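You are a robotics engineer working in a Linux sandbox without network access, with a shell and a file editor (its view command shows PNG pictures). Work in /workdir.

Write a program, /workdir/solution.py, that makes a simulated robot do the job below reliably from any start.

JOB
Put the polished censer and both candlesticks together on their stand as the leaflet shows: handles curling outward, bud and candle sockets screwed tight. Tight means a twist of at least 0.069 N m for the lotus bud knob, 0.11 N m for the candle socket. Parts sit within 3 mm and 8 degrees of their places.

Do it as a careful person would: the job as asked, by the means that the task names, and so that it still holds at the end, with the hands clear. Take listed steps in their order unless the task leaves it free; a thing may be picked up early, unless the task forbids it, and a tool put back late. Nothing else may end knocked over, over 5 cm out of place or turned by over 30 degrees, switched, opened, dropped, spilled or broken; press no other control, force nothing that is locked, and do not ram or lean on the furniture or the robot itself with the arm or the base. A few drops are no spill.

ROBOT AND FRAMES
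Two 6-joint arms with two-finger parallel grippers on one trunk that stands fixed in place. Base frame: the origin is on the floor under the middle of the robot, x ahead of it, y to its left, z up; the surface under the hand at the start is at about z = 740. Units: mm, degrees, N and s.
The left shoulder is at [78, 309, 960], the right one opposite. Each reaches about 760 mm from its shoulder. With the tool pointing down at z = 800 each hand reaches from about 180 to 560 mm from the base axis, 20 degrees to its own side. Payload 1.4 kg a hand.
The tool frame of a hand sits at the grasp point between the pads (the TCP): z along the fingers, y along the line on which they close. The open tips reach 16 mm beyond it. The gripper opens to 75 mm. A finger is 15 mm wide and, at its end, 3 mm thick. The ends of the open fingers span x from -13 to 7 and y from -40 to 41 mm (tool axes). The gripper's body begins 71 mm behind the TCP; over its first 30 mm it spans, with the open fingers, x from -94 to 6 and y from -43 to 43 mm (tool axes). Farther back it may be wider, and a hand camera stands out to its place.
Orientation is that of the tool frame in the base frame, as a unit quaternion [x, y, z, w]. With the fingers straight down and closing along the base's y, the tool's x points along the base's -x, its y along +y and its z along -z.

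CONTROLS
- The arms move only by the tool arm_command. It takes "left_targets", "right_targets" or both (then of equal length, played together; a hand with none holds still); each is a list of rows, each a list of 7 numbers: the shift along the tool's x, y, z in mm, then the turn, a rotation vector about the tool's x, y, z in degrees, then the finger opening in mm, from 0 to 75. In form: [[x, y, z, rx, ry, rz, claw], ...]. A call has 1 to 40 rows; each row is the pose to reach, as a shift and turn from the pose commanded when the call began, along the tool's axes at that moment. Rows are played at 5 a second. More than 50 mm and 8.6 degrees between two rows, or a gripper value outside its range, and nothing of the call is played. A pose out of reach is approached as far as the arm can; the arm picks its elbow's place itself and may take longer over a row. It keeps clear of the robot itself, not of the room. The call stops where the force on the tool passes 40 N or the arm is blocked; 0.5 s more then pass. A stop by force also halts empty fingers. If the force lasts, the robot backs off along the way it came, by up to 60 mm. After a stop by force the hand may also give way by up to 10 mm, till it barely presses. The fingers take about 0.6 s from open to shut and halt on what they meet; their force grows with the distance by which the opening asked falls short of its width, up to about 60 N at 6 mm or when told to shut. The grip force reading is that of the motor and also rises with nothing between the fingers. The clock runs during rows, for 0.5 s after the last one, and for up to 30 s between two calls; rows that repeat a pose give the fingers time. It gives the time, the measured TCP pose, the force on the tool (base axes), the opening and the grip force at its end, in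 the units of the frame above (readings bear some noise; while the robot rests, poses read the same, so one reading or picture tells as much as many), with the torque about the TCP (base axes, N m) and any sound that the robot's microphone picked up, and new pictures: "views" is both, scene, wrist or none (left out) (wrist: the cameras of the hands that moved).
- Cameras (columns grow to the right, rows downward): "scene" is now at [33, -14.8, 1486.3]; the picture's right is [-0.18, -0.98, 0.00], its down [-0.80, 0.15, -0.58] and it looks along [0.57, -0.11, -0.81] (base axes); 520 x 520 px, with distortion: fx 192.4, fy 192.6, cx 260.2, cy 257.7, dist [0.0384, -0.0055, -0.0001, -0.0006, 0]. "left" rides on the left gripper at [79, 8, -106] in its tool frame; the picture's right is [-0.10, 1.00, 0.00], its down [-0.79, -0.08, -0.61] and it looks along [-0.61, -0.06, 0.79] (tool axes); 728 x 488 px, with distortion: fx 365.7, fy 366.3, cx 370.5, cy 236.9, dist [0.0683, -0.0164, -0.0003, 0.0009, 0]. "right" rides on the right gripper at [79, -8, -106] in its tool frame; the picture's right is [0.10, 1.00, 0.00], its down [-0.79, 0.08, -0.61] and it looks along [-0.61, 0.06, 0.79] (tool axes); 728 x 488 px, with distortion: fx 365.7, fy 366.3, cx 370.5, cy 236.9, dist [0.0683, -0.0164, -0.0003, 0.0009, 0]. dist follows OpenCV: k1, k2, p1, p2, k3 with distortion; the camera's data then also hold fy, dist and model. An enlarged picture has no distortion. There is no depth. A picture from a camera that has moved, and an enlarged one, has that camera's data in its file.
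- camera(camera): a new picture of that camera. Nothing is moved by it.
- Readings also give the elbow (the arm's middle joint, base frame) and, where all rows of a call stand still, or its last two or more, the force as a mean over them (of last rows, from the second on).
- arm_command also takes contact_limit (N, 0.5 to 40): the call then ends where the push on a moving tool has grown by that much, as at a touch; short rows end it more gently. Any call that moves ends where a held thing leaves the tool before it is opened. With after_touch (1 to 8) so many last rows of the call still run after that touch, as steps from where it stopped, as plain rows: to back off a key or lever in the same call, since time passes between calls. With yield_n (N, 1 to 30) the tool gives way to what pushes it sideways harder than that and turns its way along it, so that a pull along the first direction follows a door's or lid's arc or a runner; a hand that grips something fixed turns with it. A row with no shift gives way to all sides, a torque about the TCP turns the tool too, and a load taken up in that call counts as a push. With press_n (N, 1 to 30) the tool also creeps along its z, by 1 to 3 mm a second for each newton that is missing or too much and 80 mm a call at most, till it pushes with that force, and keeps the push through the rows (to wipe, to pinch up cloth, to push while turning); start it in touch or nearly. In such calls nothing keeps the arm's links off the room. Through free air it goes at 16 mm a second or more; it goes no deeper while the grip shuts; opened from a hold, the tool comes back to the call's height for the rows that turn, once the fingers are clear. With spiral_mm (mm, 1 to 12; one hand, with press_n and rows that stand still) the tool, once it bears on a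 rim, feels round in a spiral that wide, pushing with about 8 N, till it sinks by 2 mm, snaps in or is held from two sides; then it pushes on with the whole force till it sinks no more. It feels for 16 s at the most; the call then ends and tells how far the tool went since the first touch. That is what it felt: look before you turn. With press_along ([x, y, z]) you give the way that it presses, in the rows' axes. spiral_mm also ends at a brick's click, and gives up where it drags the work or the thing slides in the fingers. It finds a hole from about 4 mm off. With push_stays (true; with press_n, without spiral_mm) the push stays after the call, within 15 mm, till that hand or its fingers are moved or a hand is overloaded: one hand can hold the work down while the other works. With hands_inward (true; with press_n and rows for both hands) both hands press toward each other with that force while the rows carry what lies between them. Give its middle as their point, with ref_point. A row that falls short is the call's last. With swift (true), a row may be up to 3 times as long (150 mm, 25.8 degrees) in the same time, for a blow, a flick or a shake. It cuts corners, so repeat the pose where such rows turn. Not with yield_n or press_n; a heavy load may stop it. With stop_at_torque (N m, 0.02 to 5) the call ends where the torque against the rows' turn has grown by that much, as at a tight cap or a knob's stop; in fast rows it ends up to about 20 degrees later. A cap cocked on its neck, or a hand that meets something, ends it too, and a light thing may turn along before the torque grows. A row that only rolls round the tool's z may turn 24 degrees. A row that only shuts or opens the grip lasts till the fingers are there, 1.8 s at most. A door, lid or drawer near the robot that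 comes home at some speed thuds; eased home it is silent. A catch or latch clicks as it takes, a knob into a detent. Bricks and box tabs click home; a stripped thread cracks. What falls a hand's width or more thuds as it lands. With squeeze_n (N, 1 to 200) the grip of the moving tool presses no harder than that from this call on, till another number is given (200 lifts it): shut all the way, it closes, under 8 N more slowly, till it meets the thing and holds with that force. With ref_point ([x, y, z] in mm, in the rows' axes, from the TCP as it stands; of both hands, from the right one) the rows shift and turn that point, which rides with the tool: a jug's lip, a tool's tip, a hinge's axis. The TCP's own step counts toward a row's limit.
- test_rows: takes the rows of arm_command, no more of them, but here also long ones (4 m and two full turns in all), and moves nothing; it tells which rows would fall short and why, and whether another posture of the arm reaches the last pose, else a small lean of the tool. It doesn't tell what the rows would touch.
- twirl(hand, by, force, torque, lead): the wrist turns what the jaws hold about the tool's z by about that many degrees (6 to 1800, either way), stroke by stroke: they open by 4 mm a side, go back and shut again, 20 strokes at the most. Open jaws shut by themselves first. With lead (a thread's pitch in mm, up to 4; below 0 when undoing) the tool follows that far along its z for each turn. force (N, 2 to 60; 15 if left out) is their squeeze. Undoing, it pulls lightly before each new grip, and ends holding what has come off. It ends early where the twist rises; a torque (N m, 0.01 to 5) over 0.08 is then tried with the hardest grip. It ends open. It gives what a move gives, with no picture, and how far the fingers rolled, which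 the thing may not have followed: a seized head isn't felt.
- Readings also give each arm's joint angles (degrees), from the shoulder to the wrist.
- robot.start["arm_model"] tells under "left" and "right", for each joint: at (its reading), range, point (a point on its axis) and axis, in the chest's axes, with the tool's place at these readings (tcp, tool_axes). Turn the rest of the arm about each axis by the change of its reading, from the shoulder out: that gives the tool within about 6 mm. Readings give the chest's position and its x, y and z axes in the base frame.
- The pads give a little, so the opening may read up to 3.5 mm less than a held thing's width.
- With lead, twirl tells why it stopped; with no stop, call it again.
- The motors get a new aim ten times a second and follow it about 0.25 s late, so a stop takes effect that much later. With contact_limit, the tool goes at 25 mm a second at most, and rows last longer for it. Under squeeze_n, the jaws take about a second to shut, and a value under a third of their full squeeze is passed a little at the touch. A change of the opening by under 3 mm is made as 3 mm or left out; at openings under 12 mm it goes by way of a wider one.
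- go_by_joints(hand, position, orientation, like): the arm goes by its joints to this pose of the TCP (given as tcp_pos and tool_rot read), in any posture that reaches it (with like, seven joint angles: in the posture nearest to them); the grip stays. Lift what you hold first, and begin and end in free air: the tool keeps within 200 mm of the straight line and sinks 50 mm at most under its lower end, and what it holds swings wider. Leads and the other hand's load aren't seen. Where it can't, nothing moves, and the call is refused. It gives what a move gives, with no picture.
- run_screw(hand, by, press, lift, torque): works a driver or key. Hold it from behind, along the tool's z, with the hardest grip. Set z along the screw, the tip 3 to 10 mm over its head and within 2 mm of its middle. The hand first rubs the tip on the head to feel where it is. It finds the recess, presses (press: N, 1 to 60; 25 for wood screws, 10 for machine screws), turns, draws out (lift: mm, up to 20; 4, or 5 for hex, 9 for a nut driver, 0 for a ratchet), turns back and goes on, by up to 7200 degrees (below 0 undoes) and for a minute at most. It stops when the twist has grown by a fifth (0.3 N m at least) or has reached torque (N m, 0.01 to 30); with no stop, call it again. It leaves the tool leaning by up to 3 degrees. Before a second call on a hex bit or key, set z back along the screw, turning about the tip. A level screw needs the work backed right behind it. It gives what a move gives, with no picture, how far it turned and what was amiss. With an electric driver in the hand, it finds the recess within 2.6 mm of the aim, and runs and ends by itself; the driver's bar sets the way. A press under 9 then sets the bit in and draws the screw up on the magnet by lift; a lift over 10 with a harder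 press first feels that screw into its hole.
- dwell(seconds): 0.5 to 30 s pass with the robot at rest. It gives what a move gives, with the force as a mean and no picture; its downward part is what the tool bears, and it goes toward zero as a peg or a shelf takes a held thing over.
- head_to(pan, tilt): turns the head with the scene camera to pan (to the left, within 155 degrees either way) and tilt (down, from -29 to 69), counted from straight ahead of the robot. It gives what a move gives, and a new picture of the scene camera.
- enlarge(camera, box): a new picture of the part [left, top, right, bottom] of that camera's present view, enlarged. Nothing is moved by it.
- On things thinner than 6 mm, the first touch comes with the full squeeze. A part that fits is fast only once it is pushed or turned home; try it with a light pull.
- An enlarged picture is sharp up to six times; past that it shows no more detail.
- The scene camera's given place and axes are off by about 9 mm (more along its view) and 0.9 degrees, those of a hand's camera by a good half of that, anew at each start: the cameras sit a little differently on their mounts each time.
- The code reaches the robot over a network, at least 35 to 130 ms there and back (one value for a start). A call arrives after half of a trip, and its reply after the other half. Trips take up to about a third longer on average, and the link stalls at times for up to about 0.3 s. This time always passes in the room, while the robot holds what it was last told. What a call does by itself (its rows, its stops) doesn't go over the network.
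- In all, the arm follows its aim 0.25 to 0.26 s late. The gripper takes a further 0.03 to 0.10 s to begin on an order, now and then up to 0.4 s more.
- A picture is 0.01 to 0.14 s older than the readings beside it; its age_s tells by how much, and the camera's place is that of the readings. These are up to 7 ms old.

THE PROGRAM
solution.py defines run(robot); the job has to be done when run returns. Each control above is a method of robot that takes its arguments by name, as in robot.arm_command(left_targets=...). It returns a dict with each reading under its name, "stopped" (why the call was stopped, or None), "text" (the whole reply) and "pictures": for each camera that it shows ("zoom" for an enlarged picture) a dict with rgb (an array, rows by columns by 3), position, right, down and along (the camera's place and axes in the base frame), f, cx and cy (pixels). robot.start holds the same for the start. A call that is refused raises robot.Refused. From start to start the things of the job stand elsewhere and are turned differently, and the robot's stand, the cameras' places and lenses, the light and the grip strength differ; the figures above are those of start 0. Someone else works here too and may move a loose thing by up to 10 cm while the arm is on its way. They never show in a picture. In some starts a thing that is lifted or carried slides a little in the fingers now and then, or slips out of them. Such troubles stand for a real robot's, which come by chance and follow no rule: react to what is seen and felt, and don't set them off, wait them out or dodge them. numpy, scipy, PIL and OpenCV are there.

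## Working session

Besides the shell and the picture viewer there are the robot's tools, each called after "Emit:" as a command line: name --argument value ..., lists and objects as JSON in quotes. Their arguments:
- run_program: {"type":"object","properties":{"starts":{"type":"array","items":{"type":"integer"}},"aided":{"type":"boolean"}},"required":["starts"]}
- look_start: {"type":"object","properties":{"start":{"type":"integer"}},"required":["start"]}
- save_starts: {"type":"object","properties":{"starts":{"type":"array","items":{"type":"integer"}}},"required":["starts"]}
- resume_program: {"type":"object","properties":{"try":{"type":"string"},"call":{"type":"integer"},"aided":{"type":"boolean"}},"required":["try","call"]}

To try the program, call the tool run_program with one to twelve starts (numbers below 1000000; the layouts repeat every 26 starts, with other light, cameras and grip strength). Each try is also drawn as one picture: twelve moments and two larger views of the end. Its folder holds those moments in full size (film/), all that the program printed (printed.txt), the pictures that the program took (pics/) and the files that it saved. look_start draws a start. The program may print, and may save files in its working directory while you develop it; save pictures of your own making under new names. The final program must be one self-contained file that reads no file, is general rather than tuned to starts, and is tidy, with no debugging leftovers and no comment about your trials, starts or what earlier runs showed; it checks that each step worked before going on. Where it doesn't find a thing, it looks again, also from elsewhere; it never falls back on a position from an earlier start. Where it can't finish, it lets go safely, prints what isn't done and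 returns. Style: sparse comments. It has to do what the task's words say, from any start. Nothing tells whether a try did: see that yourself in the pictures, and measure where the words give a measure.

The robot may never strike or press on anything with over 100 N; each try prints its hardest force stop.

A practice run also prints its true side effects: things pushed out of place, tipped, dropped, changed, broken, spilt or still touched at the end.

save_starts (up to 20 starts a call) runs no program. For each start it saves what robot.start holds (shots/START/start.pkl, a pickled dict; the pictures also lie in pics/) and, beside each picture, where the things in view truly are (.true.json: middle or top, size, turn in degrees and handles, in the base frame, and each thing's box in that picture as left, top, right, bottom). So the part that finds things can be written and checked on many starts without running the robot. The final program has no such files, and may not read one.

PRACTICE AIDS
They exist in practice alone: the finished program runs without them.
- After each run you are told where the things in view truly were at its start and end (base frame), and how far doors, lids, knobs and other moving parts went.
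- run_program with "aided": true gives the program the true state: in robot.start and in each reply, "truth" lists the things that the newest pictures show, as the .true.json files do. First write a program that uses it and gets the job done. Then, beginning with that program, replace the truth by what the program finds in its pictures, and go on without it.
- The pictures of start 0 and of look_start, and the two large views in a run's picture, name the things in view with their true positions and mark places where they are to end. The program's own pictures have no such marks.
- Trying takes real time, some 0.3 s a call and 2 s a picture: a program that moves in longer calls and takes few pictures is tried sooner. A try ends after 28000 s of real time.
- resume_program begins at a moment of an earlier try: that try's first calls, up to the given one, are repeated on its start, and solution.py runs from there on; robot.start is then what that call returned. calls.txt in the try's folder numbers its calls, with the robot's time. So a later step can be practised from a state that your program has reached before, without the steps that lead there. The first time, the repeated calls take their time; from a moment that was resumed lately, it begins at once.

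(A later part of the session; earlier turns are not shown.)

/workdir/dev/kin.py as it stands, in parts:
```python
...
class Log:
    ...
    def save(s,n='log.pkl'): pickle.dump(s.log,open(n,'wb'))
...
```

Emit:
run_program --starts '[1,4,6,8]' --aided true

```text
start 1: the program ran to its end; ended at 1609 s after 1036 calls; force stops 0; side effects: none; picture: runs/041_start1/film.png
truly, at the start (base frame, mm): altar stand middle [442.0, 82.0, 752.0], turned -89.0 degrees; censer plinth middle [330.0, 86.0, 751.0], turned 14.0 degrees; censer bowl middle [598.0, -42.0, 774.0], turned 132.0 degrees; censer lid middle [346.0, -145.0, 758.0], turned -21.0 degrees; censer handle middle [522.0, 394.0, 779.0], turned -20.0 degrees; candlestick foot middle [367.0, 298.0, 794.0], turned 90.0 degrees; candlestick stem middle [351.0, 428.0, 767.0], turned 118.0 degrees; wax dish middle [308.0, 181.0, 746.0], turned 47.0 degrees; censer handle middle [503.0, 341.0, 779.0], turned -20.0 degrees; candlestick foot middle [453.0, -202.0, 794.0], turned 131.0 degrees; candlestick stem middle [563.0, -366.0, 767.0], turned 150.0 degrees; wax dish middle [367.0, -392.0, 746.0], turned 54.0 degrees; lotus bud knob middle [641.0, 85.0, 750.0], turned 169.0 degrees; candle socket middle [463.0, 548.0, 751.0], turned 160.0 degrees; candle socket middle [531.0, -253.0, 751.0], turned 113.0 degrees; handle block middle [503.0, 371.0, 751.0], turned -110.0 degrees
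truly, at the end (base frame, mm): altar stand middle [442.0, 82.0, 752.0], turned -89.0 degrees; censer plinth middle [441.0, 82.0, 769.0], turned 91.0 degrees; censer bowl middle [441.0, 82.0, 807.0], turned 90.0 degrees; censer lid middle [441.0, 81.0, 854.0], turned 168.0 degrees; censer handle middle [442.0, 136.0, 843.0], turned 90.0 degrees; candlestick foot middle [440.0, 197.0, 812.0], turned 125.0 degrees; candlestick stem middle [440.0, 197.0, 819.0], turned 125.0 degrees; wax dish middle [440.0, 197.0, 853.0], turned 113.0 degrees; censer handle middle [441.0, 29.0, 843.0], turned -91.0 degrees; candlestick foot middle [443.0, -33.0, 812.0], turned -163.0 degrees; candlestick stem middle [443.0, -33.0, 819.0], turned -112.0 degrees; wax dish middle [443.0, -33.0, 853.0], turned 152.0 degrees; lotus bud knob middle [441.0, 81.0, 879.0], turned -158.0 degrees; candle socket middle [440.0, 197.0, 872.0], turned -24.0 degrees; candle socket middle [443.0, -33.0, 872.0], turned 89.0 degrees; handle block middle [504.0, 371.0, 751.0], turned -111.0 degrees
chaos
chaos
The set is assembled.

start 4: the program ran to its end; ended at 1688 s after 1171 calls; force stops 0; side effects: none; picture: runs/041_start4/film.png
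truly, at the start (base frame, mm): altar stand middle [409.0, -18.0, 752.0], turned -85.0 degrees; censer plinth middle [554.0, 59.0, 751.0], turned 103.0 degrees; censer bowl middle [372.0, -338.0, 774.0], turned -150.0 degrees; censer lid middle [288.0, -206.0, 758.0], turned 157.0 degrees; censer handle middle [458.0, 314.0, 779.0], turned -9.0 degrees; candlestick foot middle [294.0, 109.0, 794.0], turned -144.0 degrees; candlestick stem middle [348.0, 268.0, 767.0], turned 9.0 degrees; wax dish middle [321.0, 438.0, 746.0], turned -137.0 degrees; censer handle middle [449.0, 258.0, 779.0], turned -9.0 degrees; candlestick foot middle [597.0, -324.0, 794.0], turned -175.0 degrees; candlestick stem middle [326.0, -486.0, 767.0], turned 161.0 degrees; wax dish middle [580.0, -154.0, 746.0], turned -119.0 degrees; lotus bud knob middle [373.0, -209.0, 750.0], turned 148.0 degrees; candle socket middle [331.0, 206.0, 751.0], turned -51.0 degrees; candle socket middle [492.0, -338.0, 751.0], turned -161.0 degrees; handle block middle [444.0, 287.0, 751.0], turned -99.0 degrees
truly, at the end (base frame, mm): altar stand middle [409.0, -18.0, 752.0], turned -85.0 degrees; censer plinth middle [409.0, -18.0, 769.0], turned 94.0 degrees; censer bowl middle [409.0, -18.0, 807.0], turned -87.0 degrees; censer lid middle [409.0, -17.0, 854.0], turned -72.0 degrees; censer handle middle [412.0, -71.0, 843.0], turned -85.0 degrees; candlestick foot middle [418.0, -132.0, 812.0], turned -88.0 degrees; candlestick stem middle [398.0, 97.0, 819.0], turned -17.0 degrees; wax dish middle [398.0, 96.0, 853.0], turned 139.0 degrees; censer handle middle [406.0, 36.0, 843.0], turned 92.0 degrees; candlestick foot middle [398.0, 96.0, 812.0], turned -171.0 degrees; candlestick stem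 middle [417.0, -133.0, 819.0], turned -73.0 degrees; wax dish middle [418.0, -133.0, 853.0], turned -34.0 degrees; lotus bud knob middle [409.0, -17.0, 879.0], turned -19.0 degrees; candle socket middle [380.0, 260.0, 751.0], turned 26.0 degrees; candle socket middle [418.0, -132.0, 872.0], turned 140.0 degrees; handle block middle [442.0, 288.0, 751.0], turned -97.0 degrees
chaos
the handle has left the fingers
the handle is not where it was
the socket has left the fingers
chaos
no socket is within reach
no socket is within reach
no socket is within reach
no socket is within reach
no socket is within reach
no socket is within reach
no socket is within reach
no socket is within reach
Not in place: socket

start 6: the program ran to its end; ended at 2094 s after 1406 calls; force stops 0; side effects: none; picture: runs/041_start6/film.png
truly, at the start (base frame, mm): altar stand middle [434.0, 163.0, 752.0], turned -90.0 degrees; censer plinth middle [490.0, 428.0, 751.0], turned -29.0 degrees; censer bowl middle [601.0, 164.0, 774.0], turned -172.0 degrees; censer lid middle [301.0, 122.0, 758.0], turned 79.0 degrees; censer handle middle [616.0, 551.0, 779.0], turned 19.0 degrees; candlestick foot middle [349.0, 425.0, 794.0], turned 124.0 degrees; candlestick stem middle [346.0, 271.0, 767.0], turned 120.0 degrees; wax dish middle [474.0, 545.0, 746.0], turned -34.0 degrees; candlestick foot middle [553.0, -227.0, 794.0], turned 110.0 degrees; candlestick stem middle [635.0, -13.0, 767.0], turned 170.0 degrees; wax dish middle [374.0, -130.0, 746.0], turned -154.0 degrees; lotus bud knob middle [291.0, 207.0, 750.0], turned 120.0 degrees; candle socket middle [377.0, 516.0, 751.0], turned 71.0 degrees; candle socket middle [458.0, -86.0, 751.0], turned -154.0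 degrees; handle block middle [616.0, 521.0, 751.0], turned -71.0 degrees
truly, at the end (base frame, mm): altar stand middle [434.0, 163.0, 752.0], turned -90.0 degrees; censer plinth middle [434.0, 163.0, 769.0], turned -90.0 degrees; censer bowl middle [434.0, 164.0, 807.0], turned -90.0 degrees; censer lid middle [434.0, 165.0, 854.0], turned -92.0 degrees; censer handle middle [434.0, 217.0, 843.0], turned 90.0 degrees; candlestick foot middle [433.0, 278.0, 812.0], turned -168.0 degrees; candlestick stem middle [434.0, 47.0, 819.0], turned 143.0 degrees; wax dish middle [435.0, 48.0, 853.0], turned -34.0 degrees; censer handle middle [434.0, 110.0, 843.0], turned -89.0 degrees; candlestick foot middle [434.0, 48.0, 812.0], turned -175.0 degrees; candlestick stem middle [433.0, 278.0, 819.0], turned -47.0 degrees; wax dish middle [433.0, 278.0, 853.0], turned -26.0 degrees; lotus bud knob middle [434.0, 165.0, 879.0], turned -31.0 degrees; candle socket middle [434.0, 48.0, 872.0], turned -45.0 degrees; candle socket middle [433.0, 278.0, 872.0], turned 38.0 degrees
the plinth is not where it was
no handle is within reach
chaos
chaos
the stem does not go in
chaos
The set is assembled.

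start 8: the program ran to its end; ended at 2237 s after 1519 calls; force stops 0; side effects: none; picture: runs/041_start8/film.png
truly, at the start (base frame, mm): altar stand middle [426.0, 5.0, 752.0], turned -90.0 degrees; censer plinth middle [309.0, 147.0, 751.0], turned 145.0 degrees; censer bowl middle [442.0, -467.0, 774.0], turned -1.0 degrees; censer lid middle [375.0, 253.0, 758.0], turned 54.0 degrees; censer handle middle [481.0, 435.0, 779.0], turned 8.0 degrees; candlestick foot middle [494.0, 257.0, 794.0], turned -154.0 degrees; candlestick stem middle [610.0, 299.0, 767.0], turned 81.0 degrees; wax dish middle [538.0, 79.0, 746.0], turned 176.0 degrees; censer handle middle [489.0, 379.0, 779.0], turned 8.0 degrees; candlestick foot middle [580.0, -130.0, 794.0], turned 125.0 degrees; candlestick stem middle [443.0, -205.0, 767.0], turned 152.0 degrees; wax dish middle [470.0, -318.0, 746.0], turned 76.0 degrees; lotus bud knob middle [318.0, -61.0, 750.0], turned -164.0 degrees; candle socket middle [312.0, 405.0, 751.0], turned -156.0 degrees; candle socket middle [293.0, -146.0, 751.0], turned -155.0 degrees; handle block middle [475.0, 405.0, 751.0], turned -82.0 degrees
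truly, at the end (base frame, mm): altar stand middle [425.0, 4.0, 752.0], turned -90.0 degrees; censer plinth middle [426.0, 4.0, 769.0], turned 89.0 degrees; censer bowl middle [425.0, 4.0, 807.0], turned 89.0 degrees; censer lid middle [426.0, 5.0, 854.0], turned 178.0 degrees; censer handle middle [425.0, -49.0, 843.0], turned -89.0 degrees; candlestick foot middle [425.0, 120.0, 812.0], turned -47.0 degrees; candlestick stem middle [424.0, -112.0, 819.0], turned 126.0 degrees; wax dish middle [425.0, 119.0, 853.0], turned -75.0 degrees; censer handle middle [426.0, 58.0, 843.0], turned 89.0 degrees; candlestick foot middle [424.0, -111.0, 812.0], turned -137.0 degrees; candlestick stem middle [425.0, 119.0, 819.0], turned 74.0 degrees; wax dish middle [424.0, -112.0, 853.0], turned -165.0 degrees; lotus bud knob middle [426.0, 5.0, 879.0], turned 49.0 degrees; candle socket middle [424.0, -111.0, 872.0], turned 159.0 degrees; candle socket middle [425.0, 120.0, 872.0], turned 7.0 degrees; handle block middle [472.0, 405.0, 751.0], turned -83.0 degrees
the plinth is not between the fingers
chaos
the handle does not go in
chaos
the left arm did not get to its goal
the right arm stopped in row 7 (right hand): the held thing left the tool; the commanded pose is now the measured one
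the stem is not where it was
the stem is not where it was
the stem is not where it was
the stem has left the fingers
The set is assembled.
```

```bash
cd /workdir
cat > dev/lg.sh <<'EOF'
#!/bin/bash
# usage: lg.sh run from to pattern
awk -v a=$2 -v b=$3 '{n=substr($1,2)+0} n>=a&&n<=b' /workdir/runs/$1/log.txt | grep -E "$4" | sed 's/s c[0-9]*\]/]/; s/err(tool axes)//; s/np.float64//g; s/\.0,/,/g; s/  */ /g' | cut -c1-${5:-150}
EOF
chmod +x dev/lg.sh; for s in 1 4 6 8; do echo == $s; dev/lg.sh 041_start$s 0 9999 "TROUBLE|CHAOS" 170 | head -14; done
```

```text
== 1
[543 824] CHAOS stem [ 542.93 -367.44 856.91] 0.00 [([351, 428, 767.0], 118, 0), ([562, -366, 767.0], 153, 0)]
[543 824] TROUBLE chaos [([351, 428, 767.0], 118, 0), ([562, -366, 767.0], 153, 0)]
[756 1113] CHAOS socket [ 466.83 -258.62 789.43] 0.00 [([463, 548, 751.0], 160, 87), ([528, -258, 751.0], 0, 88)]
[756 1113] TROUBLE chaos [([463, 548, 751.0], 160, 87), ([528, -258, 751.0], 0, 88)]
== 4
[363 570] CHAOS handle [466.41 214.16 955.11] 0.00 [([458, 314, 779.0], -9, 0), ([492, 255, 756.0], -3, 89)]
[363 570] TROUBLE chaos [([458, 314, 779.0], -9, 0), ([492, 255, 756.0], -3, 89)]
[487 715] TROUBLE the handle has left the fingers [([412, -71, 843.0], -85, 0), ([490, 254, 784.0], -47, 90)]
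[538 778] TROUBLE the handle is not where it was [([412, -71, 843.0], -85, 0), ([377, 497, 747.0], 90, 69)]
[901 1285] TROUBLE the socket has left the fingers [([321, 217, 753.0], 113, 90), ([492, -338, 751.0], -161, 87)]
[936 1332] CHAOS socket [315.57 232.58 819.27] 0.00 [([380, 260, 751.0], 26, 88), ([492, -338, 751.0], -161, 87)]
[936 1332] TROUBLE chaos [([380, 260, 751.0], 26, 88), ([492, -338, 751.0], -161, 87)]
[1081 1599] TROUBLE no socket is within reach [([380, 260, 751.0], 26, 88), ([418, -132, 872.0], 140, 0)]
[1094 1613] TROUBLE no socket is within reach [([380, 260, 751.0], 26, 88), ([418, -132, 872.0], 140, 0)]
[1105 1623] TROUBLE no socket is within reach [([380, 260, 751.0], 26, 88), ([418, -132, 872.0], 140, 0)]
[1116 1634] TROUBLE no socket is within reach [([380, 260, 751.0], 26, 88), ([418, -132, 872.0], 140, 0)]
[1127 1644] TROUBLE no socket is within reach [([380, 260, 751.0], 26, 88), ([418, -132, 872.0], 140, 0)]
[1138 1655] TROUBLE no socket is within reach [([380, 260, 751.0], 26, 88), ([418, -132, 872.0], 140, 0)]
[1149 1666] TROUBLE no socket is within reach [([380, 260, 751.0], 26, 88), ([418, -132, 872.0], 140, 0)]
== 6
[48 72] TROUBLE the plinth is not where it was [([557, 381, 751.0], -30, 0)]
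[505 769] TROUBLE no handle is within reach [([434, 198, 843.0], -94, 0), ([433, 110, 843.0], -89, 0)]
[586 888] CHAOS foot [352.61 426.23 906.82] 0.00 [([351, 426, 794.0], 124, 0), ([553, -227, 794.0], 110, 0)]
[586 888] TROUBLE chaos [([351, 426, 794.0], 124, 0), ([553, -227, 794.0], 110, 0)]
[700 1036] CHAOS stem [349.12 269.47 864. ] 0.00 [([344, 271, 767.0], 112, 0), ([635, -13, 767.0], 170, 0)]
[700 1036] TROUBLE chaos [([344, 271, 767.0], 112, 0), ([635, -13, 767.0], 170, 0)]
[965 1359] TROUBLE the stem does not go in [([434, 48, 819.0], 82, 0), ([422, 278, 912.0], -159, 4)]
[1045 1459] CHAOS dish [476.33 545.3 861.64] 0.00 [([475, 545, 746.0], -34, 0), ([374, -130, 746.0], -154, 0)]
[1045 1459] TROUBLE chaos [([475, 545, 746.0], -34, 0), ([374, -130, 746.0], -154, 0)]
== 8
[56 79] TROUBLE the plinth is not between the fingers [([308, 148, 751.0], 145, 0)]
[367 598] CHAOS handle [512.41 197.82 952.77] 0.00 [([481, 435, 779.0], 8, 0), ([592, 333, 755.0], -173, 94)]
[367 598] TROUBLE chaos [([481, 435, 779.0], 8, 0), ([592, 333, 755.0], -173, 94)]
[518 764] TROUBLE the handle does not go in [([425, -45, 874.0], -90, 1), ([592, 333, 755.0], -173, 94)]
[825 1157] CHAOS foot [ 483.32 -108.4 855.32] 0.00 [([494, 257, 794.0], -154, 0), ([554, -108, 794.0], 118, 0)]
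[825 1157] TROUBLE chaos [([494, 257, 794.0], -154, 0), ([554, -108, 794.0], 118, 0)]
[896 1251] TROUBLE the left arm did not get to its goal [([467, 177, 799.0], -165, 15), ([425, -111, 812.0], 134, 0)]
[988 1371] TROUBLE the right arm stopped in row 7 (right hand): the held thing left the tool; the commanded pose is now the measured one [([531, 478, 767.0], 96, 0), ([45
[1054 1466] TROUBLE the stem is not where it was [([425, -111, 819.0], 37, 0), ([451, -168, 763.0], 169, 59)]
[1070 1486] TROUBLE the stem is not where it was [([425, -111, 819.0], 37, 0), ([451, -168, 763.0], 169, 59)]
[1088 1509] TROUBLE the stem is not where it was [([425, -111, 819.0], 37, 0), ([451, -168, 763.0], 169, 59)]
[1114 1540] TROUBLE the stem has left the fingers [([425, -111, 819.0], 37, 0), ([449, -168, 790.0], 166, 60)]
```

```bash
cd /workdir && dev/lg.sh 041_start1 0 9999 "across|viewpoint|held handle|entry.*XX" 130 | head -30; ls runs/041_start1/a0*.jpg runs/041_start8/a0*.jpg | tr '\n' ' '
```

```text
[353 572] held handle gap 5.2 [-0.1 0.3 -0.2] tilt 1 0
[355 579] viewpoint right 16.48 16.72 358.13 [ 65. -4. 132. 27. 34. 49.]
[359 585] held handle gap 5.2 [-2. 0. 1.6] tilt 1 1
[360 585] across 0.43 0.49 560.00 [ 0.1 -1.1 -0.4 -0. -0.1 -0. ] [ 1.3 0.4 -1.1 -0.4 0.3 -0. ]
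[362 588] held handle gap 5.2 [-0.1 -0.1 0.2] tilt 1 1
[363 588] across 0.41 0.46 566.80 [ 0.1 -0.2 -0.2 -0. -0.1 0. ] [-0.1 -0.2 0.3 0.1 -0.2 -0.4]
[373 599] held handle gap 5.2 [-1.3 0.1 1.6] tilt 0 1
[374 599] across 0.38 0.45 546.38 [-0. -0.8 0.1 -0. -0.1 0. ] [ 0.2 0.3 0. -0.3 -0. -0.1]
[378 604] held handle gap 5.2 [-0.6 0.3 0.5] tilt 1 1
[379 604] across 0.39 0.48 549.98 [-0.1 -0.4 0.3 0. -0.1 0. ] [ 0.1 0.3 0.3 -0.3 0.1 0.1]
[381 606] held handle gap 5.2 [-0.6 0.5 1. ] tilt 1 0
[382 606] across 0.38 0.52 443.88 [-0.1 -0.1 0.4 0. -0.1 0. ] [ 0.3 -0.1 -0.3 0.1 0. 0.1]
[405 641] held handle gap 5.2 [-2.3 2.4 0. ] tilt 1 1
[407 649] viewpoint right 9.46 14.39 380.95 [ 79. 21. 100. 55. 43. 85.]
[411 656] held handle gap 5.2 [-1.3 -0.2 2.1] tilt 1 1
[412 656] across 0.38 0.33 500.39 [ 0. -0.3 0.2 -0.1 -0. 0. ] [ 3.3 -0. -1.9 -0.3 1. -0.1]
[414 659] held handle gap 5.2 [-1.6 -0.3 1.9] tilt 0 1
[415 659] across 0.42 0.50 482.70 [ 0.4 2.1 -0.3 0. -0.1 0.1] [ 0.6 0. -1.9 -0.3 -2.8 -0.2]
[427 672] held handle gap 5.2 [ 0.5 -0.8 -1.4] tilt 1 1
[428 672] across 0.37 0.49 467.22 [ 0.4 2.5 -0.1 -0. -0.1 0.1] [-0.4 -0.1 0.9 -0.5 -0.4 -0.2]
[432 677] held handle gap 5.2 [ 0.1 -0.8 0.8] tilt 2 2
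[433 677] across 0.32 0.56 356.00 [ 0.3 2.7 0. -0.1 -0.1 0.1] [ 0. -0. 0.1 -0.4 0.3 -0.1]
runs/041_start1/a0360.jpg runs/041_start1/a0363.jpg runs/041_start1/a0374.jpg runs/041_start1/a0379.jpg runs/041_start1/a0382.jpg runs/041_start1/a0412.jpg runs/041_start1/a0415.jpg runs/041_start1/a0428.jpg runs/041_start1/a0433.jpg runs/041_start8/a0406.jpg runs/041_start8/a0409.jpg runs/041_start8/a0415.jpg runs/041_start8/a0420.jpg runs/041_start8/a0424.jpg runs/041_start8/a0438.jpg runs/041_start8/a0443.jpg runs/041_start8/a0448.jpg runs/041_start8/a0453.jpg runs/041_start8/a0458.jpg runs/041_start8/a0468.jpg runs/041_start8/a0476.jpg runs/041_start8/a0481.jpg runs/041_start8/a0494.jpg runs/041_start8/a0500.jpg runs/041_start8/a0505.jpg runs/041_start8/a0512.jpg runs/041_start8/a0516.jpg runs/041_start8/a0531.jpg runs/041_start8/a0534.jpg runs/041_start8/a0541.jpg runs/041_start8/a0550.jpg runs/041_start8/a0562.jpg runs/041_start8/a0567.jpg runs/041_start8/a0573.jpg runs/041_start8/a0582.jpg runs/041_start8/a0587.jpg runs/041_start8/a0592.jpg runs/041_start8/a0596.jpg runs/041_start8/a0601.jpg runs/041_start8/a0607.jpg runs/041_start8/a0624.jpg runs/041_start8/a0662.jpg runs/041_start8/a0665.jpg runs/041_start8/a0681.jpg runs/041_start8/a0695.jpg runs/041_start8/a0707.jpg runs/041_start8/a0768.jpg runs/041_start8/a0771.jpg runs/041_start8/a0781.jpg runs/041_start8/a0785.jpg runs/041_start8/a0799.jpg 
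```

```bash
cd /workdir && python - <<'EOF'
from PIL import Image
fs=['041_start1/a0360','041_start1/a0412','041_start1/a0428','041_start8/a0409','041_start8/a0420','041_start8/a0443']
M=Image.new('RGB',(1560,1040))
for i,f in enumerate(fs):
    im=Image.open(f'runs/{f}.jpg');print(im.size);im.thumbnail((520,520));M.paste(im,((i%3)*520,(i//3)*520))
M.save('/tmp/m.png')
EOF
dev/lg.sh 041_start8 385 520 "across|viewpoint|held handle|entry|bring" 110 | head -40
```

```text
(728, 485)
(728, 485)
(728, 485)
(728, 485)
(728, 485)
(728, 485)
[399 633] held handle gap 5.5 [-0.3 -0.7 0.3] tilt 0 0
[401 641] viewpoint right 10.08 20.45 361.84 [ 65. -9. 132. 35. 28. 49.]
[405 647] held handle gap 5.5 [-1.1 -0.4 0.6] tilt 1 1
[406 647] across 0.33 0.52 583.35 [-0.1 -0.6 -0.3 -0. -0. -0. ] [ 0.8 0.5 -1.5 -0.6 0.4 -0.1]
[408 650] held handle gap 5.5 [-0.7 -0.2 0.9] tilt 1 1
[409 650] across 0.29 0.52 563.43 [-0.1 -0.1 0. -0.1 -0. 0. ] [ 1. -0.1 -1.4 0.2 0.5 0. ]
[413 657] entry [-1.21 0.16 -2.78 0.66 0.24 -0.41]
[414 657] held handle gap 5.5 [-1.2 0. 1.9] tilt 0 1
[415 657] across 0.30 0.51 552.41 [-0.5 0.5 -0.1 -0. -0.1 0. ] [ 1.2 -0.3 -1.9 0.4 0.4 -0.3]
[415 657] entry [ 0.34 -0.15 -1.91 0.47 0.08 -0.3 ]
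[419 662] held handle gap 5.5 [-0.8 -0.5 0.8] tilt 0 1
[420 662] across 0.28 0.48 572.80 [-0.3 0.3 0.2 0. -0. 0. ] [ 1. -0. -1.3 0.1 0.7 0. ]
[423 665] held handle gap 5.5 [-1.1 -0. 1.1] tilt 1 1
[424 665] across 0.30 0.51 559.08 [-0.2 -0.1 0.2 -0. -0.1 0. ] [ 1.2 -0.1 -1.7 0.2 0.6 0.1]
[436 681] entry [-1.24 -0.28 -2.28 0.28 0.38 -0.26]
[437 681] held handle gap 5.5 [-1.5 0.4 1.9] tilt 0 1
[438 681] across 0.32 0.48 550.41 [-0.4 0.5 0.4 0. -0.1 0. ] [ 1.2 -0.3 -1.9 0.5 0.5 -0.2]
[438 681] entry [-0.56 -0.56 -1.7 0.16 0.33 -0.04]
[442 686] held handle gap 5.5 [-1.7 0.4 1.3] tilt 0 1
[443 686] across 0.31 0.51 560.12 [-0.5 -0.1 0.5 -0. -0. 0. ] [ 1.1 0. -1.8 0.1 0.4 0.1]
[447 690] held handle gap 5.5 [-1.4 -0.2 1.4] tilt 0 0
[448 690] across 0.31 0.50 564.88 [-0.4 0.3 0.6 -0. -0. 0. ] [ 1.1 -0.1 -1.4 0.2 0.5 0.1]
[451 695] entry [-0.65 -0.92 -2.19 0.32 0.46 -0.36]
[452 695] held handle gap 5.5 [-1.1 -0.2 1.7] tilt 0 1
[453 695] across 0.30 0.49 553.22 [-0.5 0.8 0.6 -0. -0.1 0. ] [ 1.1 -0.3 -1.5 0.5 0.2 -0.3]
[453 695] entry [-0.44 -1. -1.67 0.22 0.43 -0.32]
[457 700] held handle gap 5.5 [-0.4 -0.1 0.2] tilt 0 1
[458 700] across 0.32 0.49 591.51 [-0.2 0.8 0.8 0. -0. 0. ] [ 1.2 -0.1 -0.4 0.2 0.6 0. ]
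[467 711] held handle gap 5.5 [-0.8 -0.4 1.5] tilt 1 2
[468 711] across 0.31 0.50 559.58 [-0.3 0.5 0.7 0. -0. 0. ] [ 1.2 -0.1 -1.7 0.2 0.5 0. ]
[474 720] entry [-0.22 1.96 -2.22 0.51 0.29 -0.07]
[475 720] held handle gap 5.5 [-1.6 0.5 2. ] tilt 1 1
[476 720] across 0.33 0.49 556.24 [-0.4 0.9 0.9 0. -0. 0. ] [ 0.9 -0.3 -1.5 0.3 -0.1 -0.7]
[476 720] entry [-0.36 1.32 -1.67 0.54 0.28 0.12]
[480 725] held handle gap 5.5 [-1.7 -0.3 1.3] tilt 1 1
[481 725] across 0.30 0.50 558.52 [-0.3 0.3 0.6 -0. -0. 0. ] [ 1.5 0. -1.4 -0. 0.4 0.1]
[493 739] held handle gap 5.5 [-1. -0.1 0.6] tilt 0 0
[494 739] across 0.31 0.49 558.62 [-0.2 0.7 0.9 0. -0. 0. ] [ 1.4 0. -1.6 0. 0.6 0.1]
[498 745] entry [-0.37 -2.11 -2.38 0.32 0.63 0.11]
[499 745] held handle gap 5.5 [-1.5 -0.1 2. ] tilt 1 1
```

View /tmp/m.png

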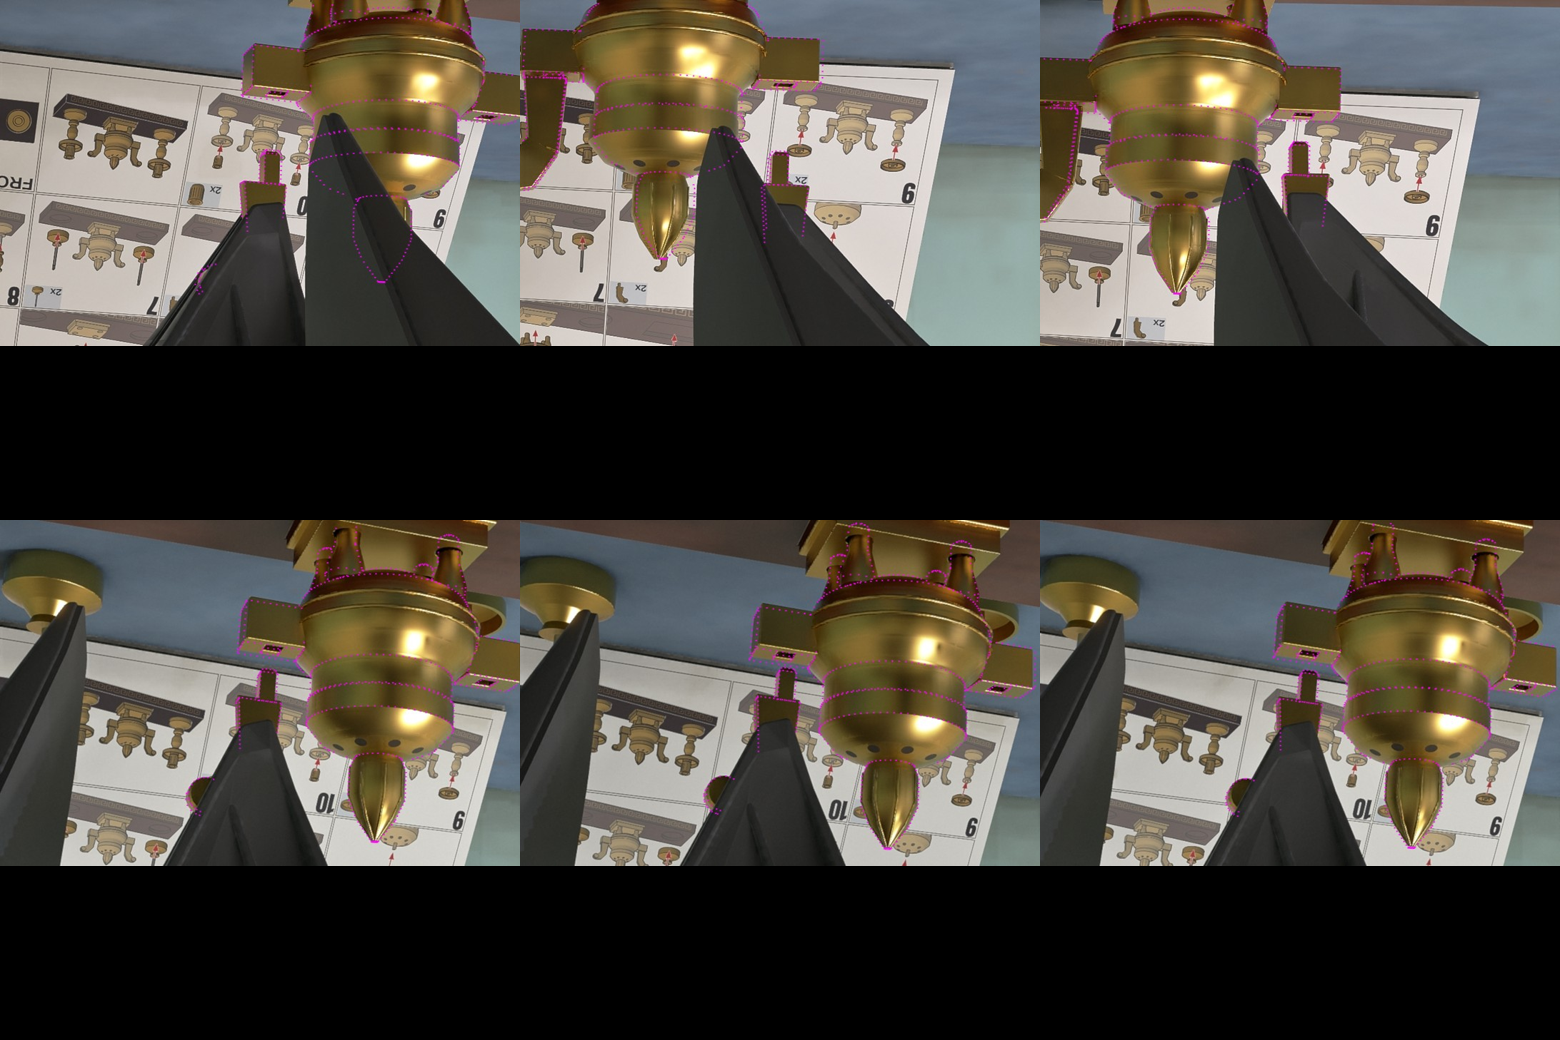

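```bash
cd /workdir; wc -l src/*; ls runs | tail -20; ls dev
```

```text
   97 src/a_base.py
  223 src/b_shapes.py
  326 src/c_vision.py
  233 src/d_arm.py
  384 src/e_world.py
  311 src/f_plan.py
  224 src/g_job.py
   84 src/h_run.py
 1882 total
034_start9
035_start9
036_start0
036_start11
036_start12
036_start14
037_start0
037_start11
037_start12
037_start14
038_start14
039_start14
040_start1
040_start4
040_start6
040_start8
041_start1
041_start4
041_start6
041_start8
__pycache__
armfit.py
armfit2.py
armfit3.py
ba.out
ba.py
calcams.pkl
calcams.py
campose.py
cams.pkl
chaos.json
chk.py
dbg.py
ed.py
finger.json
fingerfit.py
geom.json
hand.py
hooks.py
ins.py
kin.py
layouts.py
lg.sh
models.py
mosaic.py
mosaics.pkl
plays.py
plot.py
show.py
sol.py
st.py
survey_fit.py
t_body.py
t_c.py
t_cal.py
t_cliff.py
t_d.py
t_drift.py
t_drift2.py
t_far.py
t_find.py
t_fr.py
t_fr2.py
t_h.py
t_held.py
t_hv.py
t_hv2.py
t_hv3.py
t_hv4.py
t_leaf.py
t_lie.py
t_lie2.py
t_mask.py
t_pl.py
t_reach.py
t_reh.py
t_route.py
t_s2.py
t_seats.py
t_slip.py
t_stable.py
t_stand.py
t_vp.py
views.pkl
vis.py
x1.py
x2.py
x3.py
x4.py
x5.py
x6.py
x7.py
```

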